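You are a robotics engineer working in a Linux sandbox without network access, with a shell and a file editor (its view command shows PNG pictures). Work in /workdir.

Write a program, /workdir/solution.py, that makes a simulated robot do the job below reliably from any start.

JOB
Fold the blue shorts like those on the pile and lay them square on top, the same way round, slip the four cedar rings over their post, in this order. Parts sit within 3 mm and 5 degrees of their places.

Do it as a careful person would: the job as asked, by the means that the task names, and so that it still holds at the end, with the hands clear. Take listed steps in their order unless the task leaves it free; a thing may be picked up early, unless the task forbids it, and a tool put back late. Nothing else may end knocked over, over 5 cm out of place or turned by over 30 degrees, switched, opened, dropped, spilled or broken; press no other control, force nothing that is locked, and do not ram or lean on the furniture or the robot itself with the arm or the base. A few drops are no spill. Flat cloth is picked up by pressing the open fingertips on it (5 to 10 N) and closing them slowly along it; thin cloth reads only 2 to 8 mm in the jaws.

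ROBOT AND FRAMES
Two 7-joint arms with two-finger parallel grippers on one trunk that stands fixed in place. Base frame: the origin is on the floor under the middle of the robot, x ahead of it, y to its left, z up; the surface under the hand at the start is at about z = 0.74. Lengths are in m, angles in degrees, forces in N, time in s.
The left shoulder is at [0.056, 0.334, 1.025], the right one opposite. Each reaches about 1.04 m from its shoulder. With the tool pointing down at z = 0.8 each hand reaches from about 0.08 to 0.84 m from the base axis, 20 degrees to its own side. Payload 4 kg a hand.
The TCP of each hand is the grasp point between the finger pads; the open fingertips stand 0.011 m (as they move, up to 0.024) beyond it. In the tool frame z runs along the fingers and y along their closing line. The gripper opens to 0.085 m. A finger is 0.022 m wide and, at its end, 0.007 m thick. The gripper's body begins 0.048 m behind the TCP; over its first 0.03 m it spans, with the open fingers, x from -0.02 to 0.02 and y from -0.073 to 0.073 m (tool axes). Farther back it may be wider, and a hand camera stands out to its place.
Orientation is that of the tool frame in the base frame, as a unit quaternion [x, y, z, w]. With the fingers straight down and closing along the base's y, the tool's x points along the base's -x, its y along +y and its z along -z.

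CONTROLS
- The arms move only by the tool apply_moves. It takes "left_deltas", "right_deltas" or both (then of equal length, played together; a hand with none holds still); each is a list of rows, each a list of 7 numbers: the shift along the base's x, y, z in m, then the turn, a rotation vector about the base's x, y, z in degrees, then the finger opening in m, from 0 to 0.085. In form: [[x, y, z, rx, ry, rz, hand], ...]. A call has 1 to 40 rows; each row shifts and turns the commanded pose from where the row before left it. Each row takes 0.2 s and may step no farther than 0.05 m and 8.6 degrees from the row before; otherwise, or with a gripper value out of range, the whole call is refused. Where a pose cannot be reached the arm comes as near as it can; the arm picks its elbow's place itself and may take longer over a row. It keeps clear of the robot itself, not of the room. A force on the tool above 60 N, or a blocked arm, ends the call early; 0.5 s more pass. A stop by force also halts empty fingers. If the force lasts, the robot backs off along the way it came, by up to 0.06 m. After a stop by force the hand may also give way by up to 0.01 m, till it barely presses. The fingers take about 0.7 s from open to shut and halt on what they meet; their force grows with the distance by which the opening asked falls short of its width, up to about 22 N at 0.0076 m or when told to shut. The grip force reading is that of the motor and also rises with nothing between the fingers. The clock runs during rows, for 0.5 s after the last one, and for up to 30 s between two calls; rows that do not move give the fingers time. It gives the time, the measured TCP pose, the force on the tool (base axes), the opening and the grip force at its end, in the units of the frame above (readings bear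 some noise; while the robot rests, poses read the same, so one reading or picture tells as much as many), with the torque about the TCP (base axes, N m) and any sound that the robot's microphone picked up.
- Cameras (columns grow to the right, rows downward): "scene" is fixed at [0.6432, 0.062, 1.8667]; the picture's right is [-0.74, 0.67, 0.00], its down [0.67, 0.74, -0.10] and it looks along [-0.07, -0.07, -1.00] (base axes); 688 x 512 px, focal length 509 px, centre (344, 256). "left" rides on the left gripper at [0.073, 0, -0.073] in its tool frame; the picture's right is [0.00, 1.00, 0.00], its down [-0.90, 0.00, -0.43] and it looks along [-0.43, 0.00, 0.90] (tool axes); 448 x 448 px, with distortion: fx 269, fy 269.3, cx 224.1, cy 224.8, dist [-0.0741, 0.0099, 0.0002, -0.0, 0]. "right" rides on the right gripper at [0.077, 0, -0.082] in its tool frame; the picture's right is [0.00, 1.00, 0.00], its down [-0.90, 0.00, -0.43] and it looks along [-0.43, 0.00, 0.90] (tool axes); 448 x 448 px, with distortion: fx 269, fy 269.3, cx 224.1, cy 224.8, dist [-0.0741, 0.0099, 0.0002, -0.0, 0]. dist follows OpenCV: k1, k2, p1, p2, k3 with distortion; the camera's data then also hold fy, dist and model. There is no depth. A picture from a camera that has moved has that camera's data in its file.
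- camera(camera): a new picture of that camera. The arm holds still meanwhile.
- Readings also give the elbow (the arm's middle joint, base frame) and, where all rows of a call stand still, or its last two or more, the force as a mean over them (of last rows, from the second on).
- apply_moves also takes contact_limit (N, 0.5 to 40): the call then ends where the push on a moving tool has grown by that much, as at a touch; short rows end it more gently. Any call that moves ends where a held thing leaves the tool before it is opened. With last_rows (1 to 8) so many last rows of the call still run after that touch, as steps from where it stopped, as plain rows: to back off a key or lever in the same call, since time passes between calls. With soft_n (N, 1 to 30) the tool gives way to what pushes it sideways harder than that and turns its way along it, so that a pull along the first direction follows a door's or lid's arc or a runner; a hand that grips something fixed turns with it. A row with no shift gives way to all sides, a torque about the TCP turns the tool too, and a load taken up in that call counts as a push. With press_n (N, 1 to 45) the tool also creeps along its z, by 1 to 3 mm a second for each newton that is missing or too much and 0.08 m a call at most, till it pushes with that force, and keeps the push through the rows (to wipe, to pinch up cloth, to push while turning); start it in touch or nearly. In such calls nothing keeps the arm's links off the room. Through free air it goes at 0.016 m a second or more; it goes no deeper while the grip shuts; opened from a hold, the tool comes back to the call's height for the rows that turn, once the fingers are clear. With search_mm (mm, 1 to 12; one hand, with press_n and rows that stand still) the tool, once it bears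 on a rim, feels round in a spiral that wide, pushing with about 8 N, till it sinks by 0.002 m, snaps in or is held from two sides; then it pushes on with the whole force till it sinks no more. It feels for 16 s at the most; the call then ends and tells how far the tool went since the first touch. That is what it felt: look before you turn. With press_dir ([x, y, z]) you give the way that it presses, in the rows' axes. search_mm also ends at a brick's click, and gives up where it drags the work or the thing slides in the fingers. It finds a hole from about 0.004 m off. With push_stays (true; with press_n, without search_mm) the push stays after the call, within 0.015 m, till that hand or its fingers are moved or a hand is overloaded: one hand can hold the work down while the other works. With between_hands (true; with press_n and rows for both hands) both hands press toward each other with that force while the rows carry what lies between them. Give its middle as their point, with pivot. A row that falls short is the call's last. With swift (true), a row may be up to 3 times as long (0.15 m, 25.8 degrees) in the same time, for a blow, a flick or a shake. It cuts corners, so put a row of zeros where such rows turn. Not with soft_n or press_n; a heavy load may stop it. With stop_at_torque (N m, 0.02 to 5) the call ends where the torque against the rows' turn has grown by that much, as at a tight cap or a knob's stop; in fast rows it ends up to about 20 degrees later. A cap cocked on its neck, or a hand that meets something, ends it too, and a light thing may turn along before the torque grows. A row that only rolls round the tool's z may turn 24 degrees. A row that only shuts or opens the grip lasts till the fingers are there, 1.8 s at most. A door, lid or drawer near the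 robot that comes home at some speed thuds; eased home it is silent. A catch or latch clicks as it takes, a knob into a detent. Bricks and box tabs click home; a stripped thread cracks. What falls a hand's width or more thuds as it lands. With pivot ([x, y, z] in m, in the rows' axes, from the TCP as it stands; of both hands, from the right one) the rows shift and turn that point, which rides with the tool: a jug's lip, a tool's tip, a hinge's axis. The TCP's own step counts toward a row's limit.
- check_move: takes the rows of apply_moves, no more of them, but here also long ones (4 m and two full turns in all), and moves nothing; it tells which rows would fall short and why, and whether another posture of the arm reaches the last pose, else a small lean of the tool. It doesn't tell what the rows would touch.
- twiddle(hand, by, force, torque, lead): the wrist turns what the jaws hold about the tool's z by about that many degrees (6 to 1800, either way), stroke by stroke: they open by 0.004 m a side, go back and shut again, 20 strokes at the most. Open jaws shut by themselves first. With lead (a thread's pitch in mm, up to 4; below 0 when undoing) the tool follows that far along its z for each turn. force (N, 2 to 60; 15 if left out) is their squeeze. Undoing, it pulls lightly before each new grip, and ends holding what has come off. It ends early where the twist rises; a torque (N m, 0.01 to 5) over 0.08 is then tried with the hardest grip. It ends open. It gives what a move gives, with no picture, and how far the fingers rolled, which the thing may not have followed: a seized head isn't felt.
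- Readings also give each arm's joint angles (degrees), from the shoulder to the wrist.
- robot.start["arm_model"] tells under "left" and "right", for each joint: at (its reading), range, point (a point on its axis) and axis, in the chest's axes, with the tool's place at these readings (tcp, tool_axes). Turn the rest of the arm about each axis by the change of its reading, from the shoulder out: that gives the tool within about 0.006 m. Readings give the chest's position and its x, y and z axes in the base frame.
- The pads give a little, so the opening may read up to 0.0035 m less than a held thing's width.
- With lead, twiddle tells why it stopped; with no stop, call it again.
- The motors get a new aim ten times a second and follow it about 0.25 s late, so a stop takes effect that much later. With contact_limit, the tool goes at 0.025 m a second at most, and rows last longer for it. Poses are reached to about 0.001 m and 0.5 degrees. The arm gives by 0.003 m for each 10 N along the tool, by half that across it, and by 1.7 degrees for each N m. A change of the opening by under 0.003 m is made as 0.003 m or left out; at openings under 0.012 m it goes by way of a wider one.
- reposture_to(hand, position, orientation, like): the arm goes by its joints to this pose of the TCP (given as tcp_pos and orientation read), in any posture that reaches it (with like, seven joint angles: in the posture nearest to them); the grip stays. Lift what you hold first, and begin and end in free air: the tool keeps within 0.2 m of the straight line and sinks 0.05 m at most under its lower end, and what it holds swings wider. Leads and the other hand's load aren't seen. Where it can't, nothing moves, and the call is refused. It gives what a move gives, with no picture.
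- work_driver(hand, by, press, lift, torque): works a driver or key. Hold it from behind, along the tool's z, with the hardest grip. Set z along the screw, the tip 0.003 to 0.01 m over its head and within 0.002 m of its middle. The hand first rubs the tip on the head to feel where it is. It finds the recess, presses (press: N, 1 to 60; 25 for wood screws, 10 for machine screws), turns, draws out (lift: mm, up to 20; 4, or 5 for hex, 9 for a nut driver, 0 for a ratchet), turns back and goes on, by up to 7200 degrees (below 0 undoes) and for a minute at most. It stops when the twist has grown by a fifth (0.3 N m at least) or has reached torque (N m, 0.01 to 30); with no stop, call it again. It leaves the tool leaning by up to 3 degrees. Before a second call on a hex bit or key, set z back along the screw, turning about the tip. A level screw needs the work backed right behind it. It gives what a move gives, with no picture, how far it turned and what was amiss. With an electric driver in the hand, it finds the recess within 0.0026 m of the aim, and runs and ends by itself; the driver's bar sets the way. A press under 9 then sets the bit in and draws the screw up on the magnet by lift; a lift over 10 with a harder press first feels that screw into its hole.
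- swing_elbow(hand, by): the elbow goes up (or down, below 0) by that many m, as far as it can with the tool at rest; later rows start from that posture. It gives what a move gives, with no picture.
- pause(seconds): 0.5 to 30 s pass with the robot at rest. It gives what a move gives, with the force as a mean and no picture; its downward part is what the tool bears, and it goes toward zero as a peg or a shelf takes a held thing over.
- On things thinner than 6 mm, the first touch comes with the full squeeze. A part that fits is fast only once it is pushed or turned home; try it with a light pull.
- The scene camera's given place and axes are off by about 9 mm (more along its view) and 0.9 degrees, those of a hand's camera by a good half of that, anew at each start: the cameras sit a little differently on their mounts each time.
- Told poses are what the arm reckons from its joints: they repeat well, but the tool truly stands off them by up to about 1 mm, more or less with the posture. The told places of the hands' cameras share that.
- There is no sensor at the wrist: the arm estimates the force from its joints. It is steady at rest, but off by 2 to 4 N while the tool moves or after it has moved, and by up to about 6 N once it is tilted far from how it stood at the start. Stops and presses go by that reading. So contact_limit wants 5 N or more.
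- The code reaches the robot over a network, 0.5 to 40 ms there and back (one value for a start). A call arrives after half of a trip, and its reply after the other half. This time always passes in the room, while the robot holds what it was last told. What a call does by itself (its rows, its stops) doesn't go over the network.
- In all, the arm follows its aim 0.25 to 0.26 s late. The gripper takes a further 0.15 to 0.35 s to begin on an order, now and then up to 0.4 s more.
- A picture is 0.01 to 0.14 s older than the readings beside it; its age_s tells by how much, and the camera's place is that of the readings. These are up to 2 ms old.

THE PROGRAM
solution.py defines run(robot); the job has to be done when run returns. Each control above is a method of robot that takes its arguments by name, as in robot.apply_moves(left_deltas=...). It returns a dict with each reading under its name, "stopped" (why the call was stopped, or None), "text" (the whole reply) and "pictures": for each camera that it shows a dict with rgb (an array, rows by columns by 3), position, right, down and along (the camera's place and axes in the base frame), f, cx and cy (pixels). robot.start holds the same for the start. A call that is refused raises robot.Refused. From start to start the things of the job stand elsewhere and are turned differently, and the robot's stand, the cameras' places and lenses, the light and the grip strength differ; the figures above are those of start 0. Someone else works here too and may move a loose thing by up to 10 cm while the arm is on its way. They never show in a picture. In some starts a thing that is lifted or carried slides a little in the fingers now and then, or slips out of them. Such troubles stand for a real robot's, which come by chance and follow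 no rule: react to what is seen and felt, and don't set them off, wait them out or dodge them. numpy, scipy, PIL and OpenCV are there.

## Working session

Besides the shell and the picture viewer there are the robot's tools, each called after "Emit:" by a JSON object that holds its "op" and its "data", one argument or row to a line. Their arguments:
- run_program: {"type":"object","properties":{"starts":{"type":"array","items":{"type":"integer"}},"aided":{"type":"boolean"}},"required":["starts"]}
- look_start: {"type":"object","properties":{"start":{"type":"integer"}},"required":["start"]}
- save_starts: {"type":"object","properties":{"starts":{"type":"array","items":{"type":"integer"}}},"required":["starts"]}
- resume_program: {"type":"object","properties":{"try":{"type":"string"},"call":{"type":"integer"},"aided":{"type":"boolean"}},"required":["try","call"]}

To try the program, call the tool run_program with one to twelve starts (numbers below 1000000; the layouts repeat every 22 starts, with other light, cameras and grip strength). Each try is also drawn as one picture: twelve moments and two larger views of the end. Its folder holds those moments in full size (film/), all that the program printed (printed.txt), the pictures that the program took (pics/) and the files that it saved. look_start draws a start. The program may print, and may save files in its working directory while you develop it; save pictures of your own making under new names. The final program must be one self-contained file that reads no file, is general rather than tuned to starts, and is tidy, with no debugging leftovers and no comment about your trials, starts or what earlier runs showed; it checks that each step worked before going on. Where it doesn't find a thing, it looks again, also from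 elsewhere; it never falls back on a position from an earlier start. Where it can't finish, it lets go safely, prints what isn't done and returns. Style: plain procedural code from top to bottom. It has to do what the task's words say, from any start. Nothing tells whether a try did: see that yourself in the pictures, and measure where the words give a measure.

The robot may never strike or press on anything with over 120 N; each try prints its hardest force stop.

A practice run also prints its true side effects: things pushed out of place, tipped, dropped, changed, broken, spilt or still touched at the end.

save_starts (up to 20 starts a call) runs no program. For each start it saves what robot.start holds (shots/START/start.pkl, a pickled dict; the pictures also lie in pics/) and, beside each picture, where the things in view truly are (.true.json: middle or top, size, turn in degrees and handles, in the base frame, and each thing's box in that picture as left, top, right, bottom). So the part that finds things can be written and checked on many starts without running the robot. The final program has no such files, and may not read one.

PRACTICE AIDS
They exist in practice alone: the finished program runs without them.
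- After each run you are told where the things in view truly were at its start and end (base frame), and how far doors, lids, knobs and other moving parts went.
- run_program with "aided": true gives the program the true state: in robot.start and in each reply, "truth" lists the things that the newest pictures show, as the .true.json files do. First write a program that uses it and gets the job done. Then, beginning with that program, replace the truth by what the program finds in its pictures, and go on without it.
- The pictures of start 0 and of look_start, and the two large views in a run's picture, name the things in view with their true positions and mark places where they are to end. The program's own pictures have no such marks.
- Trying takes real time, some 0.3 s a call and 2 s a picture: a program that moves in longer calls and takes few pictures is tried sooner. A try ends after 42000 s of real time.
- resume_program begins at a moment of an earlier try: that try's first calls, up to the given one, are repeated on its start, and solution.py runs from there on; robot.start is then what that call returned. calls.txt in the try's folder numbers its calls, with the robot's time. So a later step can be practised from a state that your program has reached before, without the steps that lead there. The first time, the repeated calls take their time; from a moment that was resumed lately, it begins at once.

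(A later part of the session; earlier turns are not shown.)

View /workdir/v/a.png

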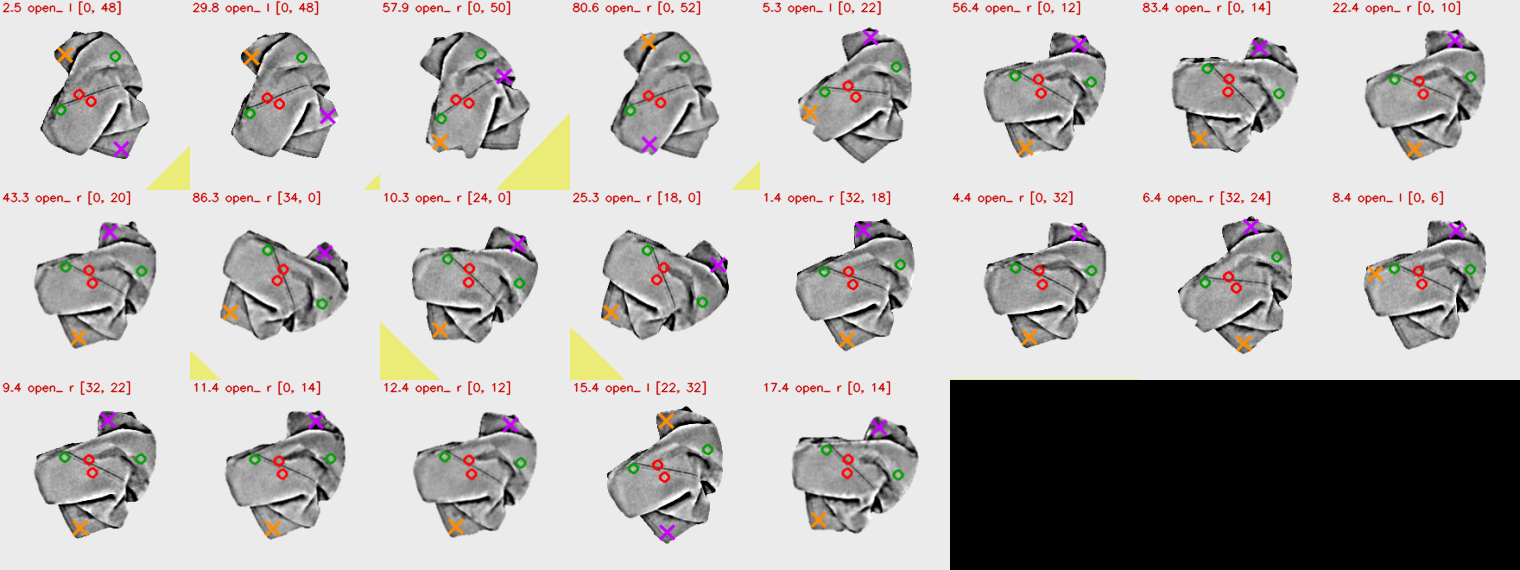

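```bash
cd /workdir; ls; wc -l src/*.py; cat src/f.py
```

```text
all.sh
cache
cloth.py
dry.py
ed.py
fake.py
hv.py
jit.py
lab.py
lay.py
log.txt
mk.sh
mont.py
mos.py
op.py
op1.py
ops.py
pics
piles.pkl
pk.py
plans.py
plans2.py
plans3.py
plans4.py
pt.py
real.py
runs
seq.py
shots
show.py
side.py
sim.py
solution.py
sp.py
src
src_018
src_020
src_021
src_023
src_024
st.py
st2.py
start0
strips.py
t1.py
t10.py
t11.py
t12.py
t13.py
t2.py
t3.py
t4.py
t5.py
t6.py
t7.py
t8.py
t9.py
tab.py
util.py
v
views.py
world.py
x1.py
x2.py
x3.py
x4.py
x5.py
x6.py
y1.py
y2.py
y3.py
y4.py
y5.py
y6.py
y7.py
    45 src/a1.py
   120 src/b.py
    56 src/base0.py
    68 src/base1.py
    22 src/base2.py
   223 src/c.py
    77 src/d.py
    13 src/e1.py
    38 src/e10.py
     2 src/e11.py
    23 src/e2.py
    15 src/e3.py
    20 src/e4.py
    27 src/e5.py
    31 src/e6.py
    33 src/e7.py
    43 src/e8.py
   131 src/e9.py
   481 src/f.py
   197 src/l.py
   266 src/m.py
   166 src/p.py
   215 src/r.py
   120 src/s.py
    32 src/v1.py
     7 src/v2.py
    23 src/z.py
  2494 total


# ---------------------------------------------------------------- handling the cloth

WAIST_BITE, CROSS_BITES, CROSS_FOLD, END_PITCH, LAYER = 0.05, {"left": 0.035, "right": 0.05}, 0.25, 45, 0.0022


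def fingertip(hand):
    return position(hand) + orientation(hand).apply([0, 0, 0.02])


def holding(hand, tip, rotation):
    """The pose that has the shut fingertips at tip, tipped as far as the reach needs and clear of table and pile."""
    rotation = reaching(hand, tip - rotation.apply([0, 0, 0.02]), rotation)
    rotation = reaching(hand, tip - rotation.apply([0, 0, 0.02]), rotation)
    p = tip - rotation.apply([0, 0, 0.02])
    ground = TABLE + 0.003 + PILE_HEIGHT * (on_pile(p, 0.04) > 0)
    return at(p, max(p[2], ground + hangs_below(rotation, 0.035))), rotation


def grip_way(hand, point, inward, opening, bite=0.0, layers=0, facing=None, lean=0):
    """Waypoints that press the open fingertips on the cloth, and waypoints that close them.

    Without a bite both fingers close on the point. With one, the point is on the cloth's edge: the inner finger rests on
    the layers that far inside while the outer one sweeps along the table and gathers them.
    """
    def tipping(width):
        return turn(leftward(inward), -min(np.degrees(layers * LAYER / (width + 0.008)), 13))

    def pose(width, rotation):
        tipped = tipping(width) * rotation
        sweep = inward * (bite - width - 0.004) + tipping(width).apply(inward) * (width / 2 + 0.004) - 0.002 * UP
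        return at(point, TABLE + 0.001) + (sweep if bite else 0) - tip_offset(tipped, width), tipped

    wrists = [point + inward * (bite and bite - width / 2) - WRIST * tipping(width).apply(-UP) for width in (opening, 0.014)]
    rotation = level(hand, at(max(wrists, key=lambda p: span(p, shoulder(hand))), TABLE + 0.07), inward, lean)
    if facing is not None and rotation.apply([1, 0, 0]) @ facing < 0 and lean_of(rotation) < 28:
        rotation = rotation * turn(UP, 180)
    p, tipped = pose(opening, rotation)
    down = [(p + height * UP, tipped, opening, rows) for height, rows in ((0.05, 1), (0.008, 2), (0, 1))]
    widths = np.linspace(opening, 0.014, 5)[1:] if bite else [0.045] * int(opening > 0.055)
    return down, [(*pose(width, rotation), width) for width in widths] + [(*pose(0.014 if bite else 0.035, rotation), 0.0)]


def pinch_way(hand, point, closing, opening, lean=0):
    """A pinch that closes along the given direction if the arm can manage that, else as near to it as it can."""
    easiest = wrap(2 * (outward(hand, point) + 90 - heading(closing))) / 2
    for part in np.linspace(0.7 * (lean > 0), 1, 10):
        inward = way(heading(closing) + part * easiest)
        if lean_of(level(hand, at(point, TABLE + 0.05), inward)) < 56 and strain(hand, point, inward) < 0.015:
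            break
    return grip_way(hand, point, inward, opening, lean=lean)


def manageable(ways):
    """Whether the arms reach these grips and keep clear of each other."""
    poses = {hand: ways[hand][0][0][:2] for hand in ways}
    return all(slack(hand, *poses[hand]) > -0.006 for hand in ways) and (len(ways) == 1 or crowding(
        {hand: poses[hand][0] for hand in HANDS}, {hand: poses[hand][1].apply(UP) for hand in HANDS}) < 0.015)


def pinches(points, closings, opening):
    """Ways for the left and the right hand to pinch two points, leaning apart if the arms need the room. Or None."""
    if off_table(np.array(points), 0.008).any():
        return None
    for leans in ((0, 0), (32, 0), (0, 32), (32, 32), (52, 0), (0, 52), (52, 52)):
        ways = {hand: pinch_way(hand, point, closing, opening, lean) for hand, point, closing, lean in zip(HANDS, points, closings, leans)}
        if manageable(ways):
            return ways
    return None


def hover(hand, p, rotation):
    above = at(p, TABLE + HOVER - 0.03)
    return travel(hand, above, reaching(hand, above, rotation))


def holds(hand):
    return now["opening"][hand] == 0 and 0.0012 < gap(hand) < 0.032


def let_go(aways):
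    """Open, and draw each hand off the cloth along its direction."""
    ways = {}
    for hand, away in aways.items():
        p, rotation = position(hand), orientation(hand)
        off, clear = p + 0.04 * away + 0.018 * UP, at(p + 0.05 * away, max(p[2] + 0.018, TABLE + HOVER))
        off, clear = (q - over(np.linalg.norm(q - shoulder(hand)), 1.015) * way(outward(hand, q)) for q in (off, clear))
        ways[hand] = [(None, None, min(gap(hand) + 0.028, OPEN)), (off, reaching(hand, off, rotation)),
                      (clear, reaching(hand, clear, rotation), OPEN)]
    if not move(ways):
        for hand in aways:
            rise(hand)


def unroll():
    """Let go of the cross fold: the outer fingers sweep the gathered cloth out again, then both hands draw back."""
    ways = {}
    for hand in HANDS:
        rotation, opening = orientation(hand), CROSS_BITES[hand] + 0.015
        swept = position(hand) + (opening - gap(hand)) / 2 * unit(at(position(hand) - position(other(hand)))) + 0.004 * UP
        back = swept - 0.05 * rotation.apply(UP) + 0.02 * UP
        ways[hand] = [(swept, rotation, opening, 2), (back,), (at(back, TABLE + HOVER), None, OPEN)]
    if not move(ways):
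        for hand in HANDS:
            rise(hand)


def grip(ways):
    """Take the cloth with each hand along its waypoints. If any hand misses, all let go."""
    for hand in sorted(HANDS, key=lambda hand: hand == now["looked"], reverse=True):
        hover(hand, *ways[hand][0][0][:2]) if hand in ways else rest(hand)
    move({hand: ways[hand][0] for hand in ways})
    if all(np.linalg.norm(position(hand) - ways[hand][0][-1][0]) < 0.02 for hand in ways):
        move({hand: ways[hand][1] for hand in ways})
    if all(holds(hand) for hand in ways):
        return True
    let_go({hand: np.zeros(3) for hand in ways})
    return False


def carry(ways):
    """Play waypoints with cloth in hand. After a stop, go on with the rest, so that the cloth still comes down gently."""
    while not move(ways) and any(holds(hand) for hand in ways):
        reached = np.argmin(sum(np.linalg.norm(np.array([p[0] for p in ways[hand]]) - position(hand), axis=1) for hand in ways))
        ways = {hand: points[reached + 1:] for hand, points in ways.items()}
        if not all(ways.values()):
            break
    return all(holds(hand) for hand in ways)


def within_reach(tips):
    """Places for the fingertips, shifted together until the arms can hold cloth there."""
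    front, ahead = now["table"]
    for hand in list(tips) * 6:
        arm = tips[hand] - shoulder(hand)
        pull = (over(0.36, span(arm, 0)) - over(np.linalg.norm(arm), 1.03)) * unit(at(arm)) - over((tips[hand] - front) @ ahead, 0.63) * ahead
        tips = {h: tip + pull for h, tip in tips.items()}
    return tips


def tauten(height, most):
    """Lift the cloth, draw the hands apart until it pulls, and tell how far apart they should stay."""
    middle, line = (fingertip("left") + fingertip("right")) / 2, at(fingertip("left") - fingertip("right"))

    def apart(width):
        tips = within_reach({hand: at(middle + SIDE[hand] * width / 2 * unit(line), TABLE + height) for hand in HANDS})
        return {hand: [holding(hand, tips[hand], orientation(hand))] for hand in HANDS}

    width = span(line, 0) - 0.006
    if carry(apart(width)) and most > width:
        move(apart(most), step=np.clip((most - width) / 25, 0.003, 0.005), contact_limit=7)
    return np.linalg.norm(fingertip("left") - fingertip("right")) - 0.003


def lay(lead, plan, width, lengths, onto_pile=False):
    """Lift the cloth with both hands till it hangs free, then lower it on a slope so that it comes to lie flat behind them."""
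    _, place, forward = plan
    ground, pitch = TABLE + onto_pile * (PILE_HEIGHT + 0.006), onto_pile * END_PITCH
    middle, line = (fingertip("left") + fingertip("right")) / 2, fingertip("left") - fingertip("right")
    first, last = (wrap(heading(v) - 90) + 90 for v in (line, SIDE[lead] * leftward(forward)))

    def tips(centre, angle, hang):
        heights = {hand: ground + 0.01 + hang * (lengths[hand] + 0.02) for hand in HANDS}
        half = np.sqrt(width ** 2 - (heights["left"] - heights["right"]) ** 2) / 2
        return within_reach({hand: at(centre + SIDE[hand] * half * way(angle), heights[hand]) for hand in HANDS})

    run = (place - sum(tips(place - (max(lengths.values()) + 0.08) * forward, last, 1).values()) / 2) @ forward
    stages = [(middle + part * (place - run * forward - middle), first + part * (last - first), hang, 0, rows)
              for part, hang, rows in ((0.1, 0.85, 1), (0.3, 1, 1), (0.55, 1, 1), (0.85, 1, 1), (1, 1, 3))]
    stages += [(place - part * run * forward, last, hang, 1 - part, 3) for part, hang in ((0.8, 0.83), (0.55, 0.56), (0.28, 0.28), (0, 0))]

    def waypoints(hand, lean):
        yaw = outward(hand, position(hand)) + wrap(yaw_of(orientation(hand)) - outward(hand, position(hand)))
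        for centre, angle, hang, laid, rows in stages:
            tip = tips(centre, angle, hang)[hand]
            out = outward(hand, tip)
            rotation = turn(way(angle - 90), -13 * SIDE[hand] * (width < 0.25)) * upright(out + np.clip(yaw + angle - first - out, -140, 140))
            yield *holding(hand, tip, turn(leftward(forward), pitch * laid) * turn(way(out - 90), lean) * rotation), None, rows

    def tightness(ways):
        places = {hand: np.array([point[0] for point in ways[hand]]) for hand in HANDS}
        return over(crowding(places, {hand: np.array([point[1].apply(UP) for point in ways[hand]]) for hand in HANDS}), 0.01).sum()

    held = carry(min(({hand: list(waypoints(hand, lean)) for hand, lean in zip(HANDS, leans)}
                      for leans in ((0, 0), (35, 0), (0, 35), (60, 0), (0, 60))), key=tightness))
    now["released"] = [fingertip(hand) for hand in HANDS]
    held = held and span(np.mean(now["released"], 0), place) < 0.04
    if onto_pile:
        unroll()
    else:
        let_go({hand: unit(0.6 * forward + SIDE[hand] * way(last)) for hand in HANDS})
    now["shorts"] = np.array([place - 0.5 * max(lengths.values()) * forward])
    return held


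def fetch(a, b):
    """Pull the shorts by one of two points to where the hands can take both."""
    spots = on_table(np.arange(0.04, 0.5, 0.02)[:, None], np.arange(-0.4, 0.5, 0.02)).reshape(-1, 3)
    blocked = on_pile(spots, 0.08) + sum(over(0.15, span(spots, thing["place"])) for thing in now["things"])
    options = []
    for point, second in ((a, b), (b, a)):
        follows = spots + unit(at(second - spots)) * np.minimum(span(second, spots), span(a, b))[:, None]
        cost = np.minimum(taking_cost(spots, follows), taking_cost(follows, spots)) + 10 * blocked
        cost += 0.1 * abs(span(spots, point) - 0.15) + over(span(a, b), span(second, spots))
        cost += 3 * over(dot(unit(at(spots - point)), unit(at(now["shorts"].mean(0) - point))), -0.1)
        for hand in HANDS:
            total = cost + 10 * (strain(hand, point) + strain(hand, spots)) + 30 * off_table(point, 0.015)
            options.append((total.min(), hand, point, spots[total.argmin()]))
    _, hand, point, goal = min(options, key=lambda option: option[0])
    if grip({hand: pinch_way(hand, point, unit(at(goal - point)), 0.045)}):
        rotation = upright(yaw_of(orientation(hand)))
        carry({hand: [holding(hand, at(p, TABLE + z), rotation) for p, z in ((point, 0.04), (goal, 0.04), (goal, 0.012))]})
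        let_go({hand: unit(at(goal - point))})


def corner_pairs(view, corners, waist, inset):
    """Pairs of points to hang the shorts from, the best first: worth, left point, right point, the hand at the waist.

    Good ones are sewn corners at both ends of a long, smooth edge, best of all a side seam. Bad ones have a twist
    between them, or are the last pair again.
    """
    found, pairs, cells = [], [], view["points"][view["mask"] > 0][::10]
    lobes = [view["points"][lobe][::5] for lobe in blobs(view["distance"] < -0.043, 12)]
    for point, inward, sewn in corners:
        if waist and span(waist["band"], point).min() < 0.085:
            sewn = 1 if not waist["seam"] or span(point, waist["seam"][0]) > 0.16 else -0.5
        lobe = min(((span(lobe, point).min(), k) for k, lobe in enumerate(lobes + [point + 0.16 * inward[None]])))[1]
        found.append((point + inset * inward, 0.05 * sewn + now["dice"].normal(0, 0.01 * min(now["tries"], 4)), lobe))
    for k, (a, first, lobe) in enumerate(found):
        for b, second, second_lobe in found[:k]:
            if span(a, b) > 0.19:
                left, holder = (dot(cells - a, leftward(b - a)) > 0).mean(), None
                inner = 0.01 * np.sign(left - 0.5) * leftward(unit(b - a))
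                worth = 0.42 - abs(span(a, b) - 0.42) + first + second - 2 * view["area"] * min(left, 1 - left)
                worth -= min(0.2 * roughness(view, a + inner, b + inner), 0.1) + 0.3 * (lobe != second_lobe)
                worth -= 0.2 * all(min(span(a, p), span(b, p)) < 0.07 for p in now["released"])
                for end, side in waist["sides"] if waist else []:
                    for hand, p, q in (("left", a, b), ("right", b, a)):
                        if span(p, end) < 0.05:
                            worth += max(0.6 * (unit(q - p) @ side - 0.8), -0.06)
                            holder = hand if unit(q - p) @ side > 0.8 else holder
                pairs += [(worth, a, b, holder), (worth, b, a, holder and other(holder))]
    return sorted(pairs, key=lambda pair: -pair[0])


def lead_for(view, left, right):
    """The hand that leads when cloth held at these points is laid the same way up. Turned over, its held edge would curl."""
    aside = dot(view["edge"] - right, leftward(left - right))
    return "left" if aside.max() + aside.min() > 0 else "right"


def open_out(view, pairs):
    """Hang the shorts from one of these pairs of points and lay them down again.

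    Pinched well inside the outline, only the uppermost layer comes along, so that a fold falls open.
    """
    def cost(pair):
        worth, left, right, holder = pair
        return 0.1 * (taking_cost(left, right) + now["openings"][lead_for(view, left, right), holder][0]) - worth

    for worth, *points, holder in sorted(pairs[:10], key=cost):
        ways = pinches(points, [way(outward(hand, p) + 90) for hand, p in zip(HANDS, points)], 0.05)
        if ways:
            if grip(ways):
                lead, width = lead_for(view, *points), tauten(0.28, 0.475)
                width = width if width < 0.466 else 0.4
                lay(lead, plan_opening(lead, width, holder), width, dict.fromkeys(HANDS, 0.44))
            return
    fetch(*pairs[0][1:3])


def spread(ends):
    """Hang the shorts from both ends of the waistband and lay them flat. False if the hands did not get both ends."""
    options = []
    for lead in HANDS:
        points, closings = zip(*ends[::SIDE[lead]])
        ways = pinches(points, closings, 0.04)
        if ways:
            plan = plan_spreading(lead, heading(points[0] - points[1]))
            options.append((taking_cost(*points) + plan[0], lead, plan, ways))
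    if not options:
        fetch(ends[0][0], ends[1][0])
        return False
    _, lead, plan, ways = min(options, key=lambda option: option[0])
    return grip(ways) and lay(lead, plan, tauten(0.25, WAIST - 0.03), dict.fromkeys(HANDS, 0.44))


def halving_grips(view, seam, down):
    """The hand for the hems, both hands' ways to their grips, and where the fingers meet the two hems. Or None."""
    legs = find_legs(view, seam - BAND * down, down)
    if not legs:
        return None
    middle = leave(view, seam, -down)
    bite = np.clip(span(middle, seam) + WAIST_BITE - BAND, WAIST_BITE, OPEN - 0.02)
    down = unit(at((legs[0] + legs[1]) / 2 - middle))
    tips = [corner - 0.025 * down + side * 0.02 * leftward(down) for corner, side in zip(legs, (1, -1))]
    across = unit(at(tips[1] - tips[0]))
    across = across if span(*tips) > 0.04 and abs(across @ down) < 0.45 else -leftward(down)
    hems = (tips[0] + tips[1]) / 2
    for lead in sorted(HANDS, key=lambda hand: halving_cost(hand, middle, hems) + now["halving"][hand][0]):
        for lean in (0, 40, 54):
            ways = {lead: grip_way(lead, hems, across, OPEN),
                    other(lead): grip_way(other(lead), middle, down, bite + 0.02, bite, 2, lean=lean)}
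            if manageable(ways):
                return lead, ways, tips
    return None


def slide(hand, start, end):
    """Press the shut fingertips on the cloth and push it along the table."""
    (press, _), (slid, _) = (pinch_way(hand, p, way(outward(hand, p) + 90), 0.0) for p in (start, end))
    rest(other(hand))
    hover(hand, *press[0][:2])
    go(hand, opening=0.0)
    move({hand: press + [(*slid[-1][:3], 3), slid[0]]})


def halve(lead, ways, tips):
    """Fold the flat shorts lengthwise: hang them from their middle line and lay them down sideways.

    Returns the way from hems to waist of the folded shorts, or None.
    """
    if span(*tips) > 0.066:
        for tip, second in (tips, tips[::-1]):
            slide(lead, tip, (tip + second) / 2 + 0.027 * unit(tip - second))
    if grip(ways) and lay(lead, now["halving"][lead], tauten(0.15, LENGTH - 0.02), {lead: 0.25, other(lead): 0.19}):
        return -leftward(now["halving"][lead][2])
    return None


def stack(view, origin, ahead):
    """Take the halved shorts at both ends of their cross fold, let waist and legs hang, and lay them on the pile.

    Returns None after a missed grip, else whether both hands brought the fold to its place.
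    """
    inside = placed((0, 0.13), origin, ahead)
    ways = {hand: grip_way(hand, leave(view, inside, SIDE[hand] * leftward(ahead)), -SIDE[hand] * leftward(ahead),
                           CROSS_BITES[hand] + 0.02, CROSS_BITES[hand], 4, ahead) for hand in HANDS}
    if not grip(ways):
        return None
    middle = (fingertip("left") + fingertip("right")) / 2
    sides = np.percentile((view["edge"] - middle) @ -leftward(ahead), (1, 99))
    place = placed((FOLDED_LENGTH + 0.01 - CROSS_FOLD, FOLDED_WIDTH / 2 - 0.016 - sides.mean()), *now["pile"])
    width = span(fingertip("left"), fingertip("right"))
    return lay("right", (0, place, -now["pile"][1]), width, dict.fromkeys(HANDS, CROSS_FOLD), onto_pile=True)


def touch_down(hand, point, closing, opening):
    """Lower the fingertips until they press on cloth of unknown thickness."""
    down, _ = pinch_way(hand, point, closing, opening)
    p, rotation = down[-1][:2]
    rest(other(hand))
    hover(hand, p, rotation)
    go(hand, p + 0.095 * UP, rotation, opening)
    go(hand, p + PILE_HEIGHT * (on_pile(point, 0) > 0) * UP, contact_limit=6)


def smooth(point):
    """Flatten the shorts on the pile: set the fingertips on them and open them across."""
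    hand = nearest(point)
    touch_down(hand, point, leftward(now["pile"][1]), 0.013)
    rotation = orientation(hand)
    tip = position(hand) + tip_offset(rotation, 0.013) + 0.003 * UP
    move({hand: [(tip - tip_offset(rotation, opening), rotation, opening) for opening in np.linspace(0.013, 0.08, 5)]})
    rise(hand)


def take_up(point):
    """Pinch the uppermost layer at a point, lift the shorts by it and draw them out over the free part of the table."""
    hand = nearest(point)
    touch_down(hand, point, way(outward(hand, point) + 90), 0.05)
    go(hand, position(hand) - 0.001 * UP, opening=0.0)
    if not holds(hand):
        return let_go({hand: np.zeros(3)})
    _, place, forward = now["spreading"][min(HANDS, key=lambda lead: now["spreading"][lead][0])]
    tips = [at(point, TABLE + 0.55)] + [at(place - back * forward, TABLE + z) for back, z in ((0.42, 0.55), (0.24, 0.25), (0, 0.01))]
    carry({hand: [holding(hand, within_reach({hand: tip})[hand], upright(outward(hand, tip))) for tip in tips]})
    let_go({hand: forward})
    now["shorts"] = np.array([place - 0.25 * forward])


def find_shorts(height, thickness):
    """Look at the shorts where they should be, or else search the table."""
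    view = look(now["shorts"].mean(0), height, thickness)
    if view is None:
        places = [p for p in find_blue(scan()) if on_pile(p, 0) == 0]
        view = look(places[0]) if places else None
    if view:
        now["shorts"] = view["edge"]
    return view


def flatten_and_halve():
    """Work the shorts flat and fold them lengthwise. Returns the way from their hems to their waist, or None."""
    spreads = tangled = 0
    while now["steps"] < STEPS:
        small = len(now["shorts"]) > 1 and np.ptp(now["shorts"], axis=0).max() < 0.36
        view = find_shorts(0.33 if small else 0.48, 0.012 if small else 0.005)
        now["steps"] += 1
        if view is None or view["area"] < 0.035:
            take_up((view["middle"] if view else placed(PILE_MIDDLE, *now["pile"])) + at(now["dice"].normal(0, 0.01, 3)))
            continue
        corners = find_corners(view)
        waist = find_waist(view, corners) if view["area"] > 0.075 else None
        grips = waist and waist["seam"] and view["area"] > 0.148 and halving_grips(view, *waist["seam"])
        if grips:
            ahead = halve(*grips)
            if ahead is not None:
                return ahead
        elif waist and waist["whole"] and spreads < (6 if view["area"] > 0.18 else 3):
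            spreads += 3 if spread(waist["ends"]) else 1
        else:
            spreads, tangled = 0, (tangled + 1) * (view["area"] < 0.125)
            pairs = corner_pairs(view, corners, waist, 0.05 if tangled % 5 == 3 else 0.024)
            if pairs and tangled % 5 < 4:
                open_out(view, pairs)
            else:
                take_up(pairs[0][1] if pairs else view["middle"])
            now["tries"] += 1
    return None


def lies_neatly(bare):
    """Whether the shorts on the pile are smooth, show their waistband along its far side, and stick out nowhere."""
    view = look(placed(PILE_MIDDLE, *now["pile"]), 0.5, PILE_HEIGHT + 0.01, pile=True)
    band = find_band(view) if view else None
    if band is None:
        return False
    outline, band = ((points - now["pile"][0]) @ np.c_[now["pile"][1], -leftward(now["pile"][1])] for points in (view["edge"], band))
    now.update(outline=outline, height=PILE_HEIGHT + 0.01)
    beyond = np.minimum(np.c_[-outline, outline - (FOLDED_LENGTH, FOLDED_WIDTH)].max(1), sample(bare, "distance", view["edge"]))
    slopes = np.hypot(*np.gradient(cv2.GaussianBlur(view["shade"], (0, 0), 1.5)))
    creases = slopes[depth_in(view["points"], *now["pile"], (0.03, 0.2), (-0.19, -0.05)) > 0].mean()
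    return max(beyond.max() / 0.017, creases / 0.02, abs(band[:, 0].mean() + BAND - FOLDED_LENGTH) / 0.021) < 1 + now["steps"] / 50


def fold_and_stack(ahead):
    """Put the halved shorts on the pile and judge them there. What is not neat is opened out again while there is time."""
    now["steps"] += 1
    for attempt in range(3):
        view = find_shorts(0.44, 0.008)
        if view is None:
            return False
        origin, ahead, apart = fit_shape(view, HALVED, [heading(ahead)])
        if np.percentile(apart, 90) > 0.027:
            return False
        bare = find_pile()
        laid = stack(view, origin, ahead) if bare else None
        if laid is not None:
            for spot in ((0.04, 0.2), (0.04, 0.07)) if laid else ():
                smooth(placed(spot, *now["pile"]))
            if lies_neatly(bare) and laid:
                return True
            if now["steps"] < STEPS - 8:
                now.update(outline=PILE, height=PILE_HEIGHT - 0.004)
                take_up(placed((FOLDED_LENGTH - 0.035, 0.15), *now["pile"]))
            else:
                now["steps"] = STEPS
            return False
    return False


def fold_shorts():
    """Work the shorts from a heap to the pile. Each step is judged by the next look, and a bad one is undone."""
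    now.update(steps=0, tries=0, released=[UP], dice=np.random.default_rng(0))
    plan_unfolding()
    for attempt in range(4):
        view = find_shorts(0.33, 0.012) if barred(now["berth"]) else None
        pairs = view and barred(now["berth"]) and corner_pairs(view, find_corners(view), None, 0.024)
        if pairs:
            open_out(view, pairs)
            now["tries"] += 1
    move_pile(now["berth"], 0.025, True)
    now["berth"] = now["pile"]
    plan_unfolding()
    while now["steps"] < STEPS:
        ahead = flatten_and_halve()
        if ahead is not None and fold_and_stack(ahead):
            return True
    return False
```

```bash
cd /workdir; cat src/l.py; cat src/b.py; cat src/z.py
```

```text
# ---------------------------------------------------------------- planning two-handed moves

def on_berth(points, margin):
    return on_pile(points, margin, now["berth"])


def behind_trunk(hand, p):
    """How far points lie where the arm would have to reach through the robot's own trunk."""
    d = p - shoulder(hand)
    return over(-0.27 * SIDE[hand] * d[..., 1], d[..., 0])


def strain(hand, p, closing=None):
    """How far points on the table are beyond the easy reach of fingers that close along a direction."""
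    d = at(p - shoulder(hand))
    along = 0 if closing is None else dot(d, closing)
    across = np.sqrt(over(dot(d, d), along ** 2))
    return over(np.sqrt(along ** 2 + over(across, 0.26) ** 2 + 0.008), 0.70) + over(0.34, span(d, 0)) + behind_trunk(hand, p)


def least_lean(hand, p, closing=None):
    """The fingers' direction at points where the tool closes level along a direction and leans as little as it can."""
    d = p - shoulder(hand)
    aside = 0 * d if closing is None else dot(d, closing)[..., None] * closing
    far = np.linalg.norm(d - aside, axis=-1, keepdims=True)
    short = (dot(d, d)[..., None] + WRIST ** 2 - 0.72 ** 2) / (2 * WRIST * far)
    lean = np.clip(np.arcsin(np.clip(d[..., 2:] / far, -1, 1)) + np.arcsin(np.clip(short, -1, 1)), 0, 1.6)
    return np.sin(lean) * unit(at(d - aside)) - np.cos(lean) * UP


def crowding(places, fingers=None):
    """How much too close the arms come with the hands at these places and their fingers in these directions."""
    limbs = []
    for hand in HANDS:
        tcp = places[hand] - shoulder(hand)
        wrist = tcp - WRIST * (fingers[hand] if fingers else least_lean(hand, places[hand]))
        elbow = elbow_for(wrist)
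        points = [tcp + part * (wrist - tcp) for part in (0.12, 0.4, 0.7, 1)] + [(wrist + elbow) / 2, elbow, elbow / 2, 0 * elbow]
        limbs.append((shoulder(hand) + np.stack(points, -2)).astype(np.float32))
    radii = np.float32([0.075, 0.085] + [0.095] * 6)
    apart = np.linalg.norm(limbs[0][..., :, None, :] - limbs[1][..., None, :, :], axis=-1) - radii - radii[:, None]
    return over(0, apart.min((-1, -2))) + over(places["right"][..., 1], places["left"][..., 1])


def taking_cost(a, b):
    """The cost of taking the cloth at point a with the left hand and at b with the right one."""
    cost = 6 * crowding({"left": at(a, TABLE + 0.06), "right": at(b, TABLE + 0.06)})
    for hand, p in zip(HANDS, (a, b)):
        cost = cost + 8 * (strain(hand, p) + off_table(p, 0.03) + on_pile(p, 0.03)) + 0.4 * over(span(p, shoulder(hand)), 0.84)
    return cost


def plan_lay(lead, width, length, breadth, then):
    """The best way to lay down cloth that hangs from both hands, with lead on the left as they go forward.

    Returns the cost, the point between the hands at the end, and the direction of travel. The cloth trails by length
    and reaches out by breadth to each side; then(point) prices what is to be done with it next.
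    """
    depth, along, angle = np.meshgrid(np.arange(0.03, 0.6, 0.02), np.arange(-0.46, 0.6, 0.02), np.arange(0, 360, 7.5))
    place, forward = on_table(depth.ravel(), along.ravel()), way(angle.ravel())
    sides = {lead: width / 2, other(lead): -width / 2}

    def point(back, side, height=0.0):
        return place - back * forward + side * leftward(forward) + height * UP

    cost = 0
    for hand, side in sides.items():
        start, end = point(length, side), point(0, side)
        far, depth = span(start, shoulder(hand)), dot(start - now["table"][0], now["table"][1])
        cost += 8 * (strain(hand, end) + off_table(end, -0.07) + over(depth, 0.61) + over(0.36, far) + behind_trunk(hand, start))
        cost += 5 * over(far, 1.0) + 0.5 * over(span(point(length + 0.08, side), shoulder(hand)), 1.0)
        cost += 0.1 * over(span(end, shoulder(hand)), 0.7) + 0.5 * (off_table(end, 0.05) + on_berth(end, 0.06))
    for back in np.linspace(0, length, 4):
        for side, weight in ((-1, 0.3), (-0.65, 2), (0, 3), (0.65, 2), (1, 0.3)):
            p = point(back, side * (width / 2 + (breadth - width / 2) * min(0.3 + 1.3 * back / length, 1)))
            cost += weight * off_table(p, 0.02) + 0.03 * off_table(p, 0.08) + (0.4 if side else 5) * on_berth(p, 0.06)
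    for thing in now["things"]:
        cost += 3 * depth_in(thing["place"], place, forward, (-length - 0.1, 0.12), (-breadth - 0.07, breadth + 0.07))
    keep = np.argsort(cost)[:9000]
    place, forward, cost = place[keep], forward[keep], cost[keep]
    cost += then(point)
    for part in (0, 0.5, 1):
        cost += 1.5 * crowding({hand: point(part * length, side, part * length + 0.03) for hand, side in sides.items()})
    return cost.min(), place[cost.argmin()], forward[cost.argmin()]


def crossing_cost(left, right):
    """The cost of taking the halved shorts at both ends of their cross fold."""
    across = unit(right - left)
    places = {"left": at(left + 0.03 * across, TABLE + 0.03), "right": at(right - 0.04 * across, TABLE + 0.03)}
    fingers = {hand: unit(least_lean(hand, places[hand], across) + 0.15 * SIDE[hand] * across) for hand in HANDS}
    cost = 4 * crowding(places, fingers)
    for hand, p in places.items():
        roll, far = abs(wrap(heading(across) + 90 - outward(hand, p))), span(p, shoulder(hand))
        cost += 8 * strain(hand, p - 0.05 * SIDE[hand] * across, across) + 0.4 * over(far, 0.72)
        cost += 0.002 * over(roll, 70)
    return cost


def plan_halving(lead):
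    """Lay the shorts hanging from their middle line, hems in the lead hand, where they can be taken and put on the pile."""
    def then(point):
        rim = [point(*p) for p in ((0, -0.245), (0.18, -0.225), (0.24, 0.02), (0.245, 0.255), (0, 0.23), (0, 0))]
        return crossing_cost(point(0, 0.005), point(0.24, 0.03)) + sum(3 * (off_table(p, 0.02) + on_berth(p, 0.05)) for p in rim)

    return plan_lay(lead, 0.42, 0.25, 0.24, then)


def halving_cost(lead, middle, hems):
    """The cost of taking the flat shorts by the hems with the lead hand, and by the waist's middle with the other."""
    down = unit(hems - middle)
    places = {lead: at(hems, TABLE + 0.03), other(lead): at(middle + 0.03 * down, TABLE + 0.03)}
    closings = {lead: leftward(down), other(lead): down}
    cost = 4 * crowding(places, {hand: least_lean(hand, places[hand], closings[hand]) for hand in HANDS})
    return cost + sum(8 * strain(h, places[h], closings[h]) + 0.4 * over(span(places[h], shoulder(h)), 0.72) for h in HANDS)


def plan_spreading(lead, line=None):
    """Lay the shorts hanging from their waist where they can be halved next. The hands' line now has this heading."""
    def then(point):
        cost = np.minimum(*(halving_cost(hand, point(-0.02, 0), point(0.42, 0)) + now["halving"][hand][0] for hand in HANDS))
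        cost += 6 * (off_table(point(0, 0), 0.06) + off_table(point(0.45, 0), 0.09) + on_berth(point(0.45, 0), 0.1))
        return cost + (0 if line is None else 0.0006 * abs(wrap(heading(SIDE[lead] * (point(0, 1) - point(0, 0))) - line)))

    return plan_lay(lead, 0.30, 0.44, 0.29, then)


def plan_opening(lead, width, holder):
    """Lay the shorts hanging from two corners so that their waist can be taken and spread next.

    If they hang from a side seam, the waistband trails from the hand named as holder; else it lies aslant at the far end.
    """
    side = 1 if holder == lead else -1
    waist = ((0.335, side * (width / 2 + 0.03)), (0, side * width / 2))[::side] if holder else ((0.36, -0.02), (0.17, 0.23))

    def then(point):
        ends = [point(*end) for end in waist]
        return np.minimum(*(0.6 * taking_cost(*ends[::SIDE[hand]]) + now["spreading"][hand][0] for hand in HANDS))

    return plan_lay(lead, width, 0.42, max(0.23, width / 2 + 0.05), then)


def plan_folding():
    """Plan where the shorts are halved and spread, for each hand as the lead. Returns the least cost."""
    now["halving"] = {hand: plan_halving(hand) for hand in HANDS}
    now["spreading"] = {hand: plan_spreading(hand) for hand in HANDS}
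    return min(plan[0] for plan in now["spreading"].values())


def plan_unfolding():
    """Plan all lays, also those that come before the spreading: for each lead, and each hand at the waist."""
    plan_folding()
    now["openings"] = {(lead, holder): plan_opening(lead, 0.43, holder) for lead in HANDS for holder in (None, *HANDS)}


def part_way(pose, goal, part):
    """The pile's pose when it has gone this part of the way to a goal."""
    ahead = way(heading(pose[1]) + part * wrap(heading(goal[1]) - heading(pose[1])))
    middle = (1 - part) * placed(PILE_MIDDLE, *pose) + part * placed(PILE_MIDDLE, *goal)
    return middle - placed(PILE_MIDDLE, 0, ahead), ahead


def barred(goal):
    """Whether the shorts lie in the pile's way to a goal."""
    return np.any([on_pile(now["shorts"][::15, None], 0.03, part_way(now["pile"], goal, part)) for part in (0.5, 1)], (0, 1))


def stacking_cost(pose):
    """The cost of laying the shorts on the pile with both hands, if the pile lay so."""
    cost = 0
    for hand, right in zip(HANDS, (0.06, 0.22)):
        start, end = placed((0.32, right), *pose), placed((0.015, right), *pose)
        cost += 8 * (strain(hand, end) + over(0.42, span(end, shoulder(hand))) + over(dot(start - now["table"][0], now["table"][1]), 0.61))
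        cost += 8 * (over(span(start, shoulder(hand)), 1.0) + behind_trunk(hand, start))
        cost += 0.004 * over(abs(wrap(heading(pose[1]) - outward(hand, end))), 90)
    return cost


def choose_berth():
    """The pose for the pile in which both hands reach over it and there is room to fold the shorts beside it."""
    start, shifts = now["pile"], np.arange(-0.5, 0.5, 0.02)
    depth, along, roll = (values.ravel() for values in np.meshgrid(shifts, shifts, np.arange(-90, 91, 7.5)))
    middle, ahead = placed(PILE_MIDDLE, *start) + on_table(depth, along) - on_table(0, 0), way(heading(start[1]) + roll)
    goal, far = (middle - placed(PILE_MIDDLE, 0, ahead), ahead), np.hypot(depth, along)
    cost = stacking_cost(goal) + 0.1 * (far > 0.01) + 0.6 * far + 0.0025 * abs(roll) + 0.002 * over(abs(roll), 200 * far)
    cost += 8 * np.minimum(*(over(span(middle, shoulder(hand)), 0.88) for hand in HANDS))
    cost += sum(16 * off_table(placed(corner, *goal), 0.015) for corner in PILE[[0, 1, 7, 9]])
    cost += 0.2 * barred(goal)
    options = []
    for lane in shifts[1::2]:
        k = np.argmin(cost + (abs(along - lane) > 0.001) * 9)
        if cost[k] < cost.min() + 0.5:
            now["berth"] = goal[0][k], goal[1][k]
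            options.append((cost[k] + plan_folding(), now["berth"]))
    return min(options, key=lambda option: option[0])[1]


# ---------------------------------------------------------------- moving the pile

def look_at_pile():
    return look(placed(PILE_MIDDLE, *now["pile"]), 0.5, now["height"], pile=True)


def find_pile():
    """Look again where the pile lies, and return the view."""
    view = look_at_pile()
    if view:
        origin, ahead, apart = fit_shape(view, now["outline"], heading(now["pile"][1]) + np.array([-20, 0, 20]))
        if np.median(apart) < 0.008:
            now["pile"] = origin, ahead
    return view


def pile_offset(goal):
    """The shift of the pile's middle and the turn that lead to a goal."""
    return placed(PILE_MIDDLE, *goal) - placed(PILE_MIDDLE, *now["pile"]), wrap(heading(goal[1]) - heading(now["pile"][1]))


def pile_error(goal):
    shift, roll = pile_offset(goal)
    return np.hypot(span(shift, 0), 0.003 * roll)


def drag(goal):
    """Press the open fingertips on the bare pile and draw it toward a pose."""
    shift, roll = pile_offset(goal)
    part = min(1, 30 / max(abs(roll), 1))
    start = at(placed(PILE_MIDDLE, *now["pile"]), TABLE + PILE_HEIGHT)
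    hand = nearest(start, start + part * shift)
    closing = outward(hand, start + 0.3 * part * shift) + 90 - 0.3 * part * roll
    poses = []
    for k in np.linspace(0, part, 4):
        rotation = level(hand, start + k * shift + 0.03 * UP, way(closing + 1.2 * k * roll))
        poses.append((start + k * shift - tip_offset(rotation, 0.08), rotation, 0.08, 3))
    p, rotation = poses[0][:2]
    rest(other(hand))
    travel(hand, p + 0.1 * UP, reaching(hand, p + 0.1 * UP, rotation))
    go(hand, p + 0.015 * UP, rotation, 0.08)
    go(hand, p - 0.006 * UP, contact_limit=6)
    sunk = (position(hand) - p)[2] * UP
    move({hand: [(q + sunk, *others) for q, *others in poses]}, step=0.015, press_n=26, press_dir=[0, 0, -1])
    rise(hand)
    now["pile"] = part_way(now["pile"], goal, part)
    return True


def prodding(hand, start, end, normal):
    """A rotation in which the shut fingertips push the pile's side while the rest of the hand stays clear of it. Or None."""
    out = outward(hand, end)
    for lean in range(0, 65, 8):
        for skew in (0, -25, 25):
            for camera in (way(out), normal, -normal):
                rotation = frame(turn(way(out + skew - 90), lean).apply(-UP), camera)
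                offset = tip_offset(rotation, 0)
                body = rotation.apply(hand_corners(0)[4:]) - offset
                if ((body[:, 2] > np.where(body @ normal > -0.005, 0.06, 0.004)).all() and abs(wrap(yaw_of(rotation) - out)) < 140
                        and all(slack(hand, p - offset, rotation) > 0 for p in (start, end))):
                    return rotation
    return None


def plan_pushes(goal):
    """Straight pushes on the pile's sides, the best first: the error left, start, end, the side's normal, the pile's new pose."""
    side, part, slant = (values.ravel() for values in np.meshgrid(range(4), np.linspace(0, 1, 11), (-20, -10, 0, 10, 20)))
    first, last = (placed(PILE_SIDES[side, k], *now["pile"]) for k in (0, 1))
    start, normal = first + part[:, None] * (last - first), -leftward(unit(last - first))
    along, arm = way(heading(normal) + slant), start - placed(PILE_MIDDLE, *now["pile"])
    shift, roll = pile_offset(goal)
    turned, slips, ends = 0 * part, 0 * part, []
    for length in np.arange(0.004, 0.17, 0.004):
        lever = span(arm, 0)[:, None] * way(heading(arm) + turned)
        spin = np.cross(lever, along)[:, 2] / (PILE_GYRATION ** 2 + dot(arm, arm))
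        slips += 0.0002 * over(abs(wrap(heading(along - spin[:, None] * leftward(lever)) - heading(normal) - turned)), 25)
        turned = turned + np.degrees(0.004 * spin)
        moved = length * along + arm - span(arm, 0)[:, None] * way(heading(arm) + turned)
        ends.append((np.hypot(span(moved, shift), 0.003 * (turned - roll)) + slips + 0.1 * length, length + 0 * part, turned, *moved.T))
    ends = np.array(ends)
    errors, lengths, turned, *moved = ends[ends[:, 0].argmin(0), :, range(len(part))].T
    for k in np.argsort(errors):
        ahead = way(heading(now["pile"][1]) + turned[k])
        origin = start[k] - arm[k] + np.transpose(moved)[k] - placed(PILE_MIDDLE, 0, ahead)
        yield errors[k], start[k] - 0.035 * along[k], start[k] + (lengths[k] - 0.008) * along[k], normal[k], (origin, ahead)


def push(goal):
    """Give the pile the best push toward a pose that a hand can make."""
    obstacles = np.vstack([now["shorts"], *(thing["place"] for thing in now["things"])])
    for error, start, end, normal, pose in plan_pushes(goal):
        worthwhile = error < pile_error(goal) - 0.002 and span(obstacles, start - 0.03 * normal).min() > 0.07
        for hand in sorted(HANDS, key=lambda hand: span(end, shoulder(hand))) if worthwhile else []:
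            rotation = prodding(hand, start, end, normal)
            if rotation is not None:
                start, end = (at(p, TABLE + 0.005) - tip_offset(rotation, 0) for p in (start, end))
                rest(other(hand))
                hover(hand, start, rotation)
                go(hand, start + 0.06 * UP, rotation, 0.0)
                if move({hand: [(start, None, None, 2), (end, None, None, int(span(start, end) / 0.02) + 1)]}):
                    now["pile"] = pose
                back = position(hand) + 0.02 * unit(start - end)
                move({hand: [(back,), (back + 0.06 * UP, reaching(hand, back + 0.06 * UP, rotation))]})
                return True
    return False


def move_pile(goal, tolerance, bare):
    """Bring the pile to a pose, looking after each stroke. With the shorts on it, it is only pushed from the side."""
    for attempt in range(12):
        before = now["pile"]
        stroke = drag if bare and span(pile_offset(goal)[0], 0) > 0.04 else push
        if pile_error(goal) < tolerance or not stroke(goal):
            break
        find_pile()
        if pile_error(before) < 0.003:
            break
    return pile_error(goal) < 0.045


# ---------------------------------------------------------------- the job

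def run(robot):
    begin(robot)
    if not survey():
        print("Not done: the shorts, the pile, the post or the rings were not found; nothing was moved.")
    else:
        place = now["pile"]
        make_room()
        if not fold_shorts():
            print("Not done: the shorts do not lie folded on the pile.")
        if not move_pile(place, 0.007, False):
            print("Not done: the pile is not back in its place.")
        if not return_post():
            print("Not done: the post is not back in its place.")
        if not thread_rings():
            print("Not done: not all four rings are on the post.")
    for hand in HANDS:
        rise(hand)
    for hand in HANDS:
        rest(hand)
```

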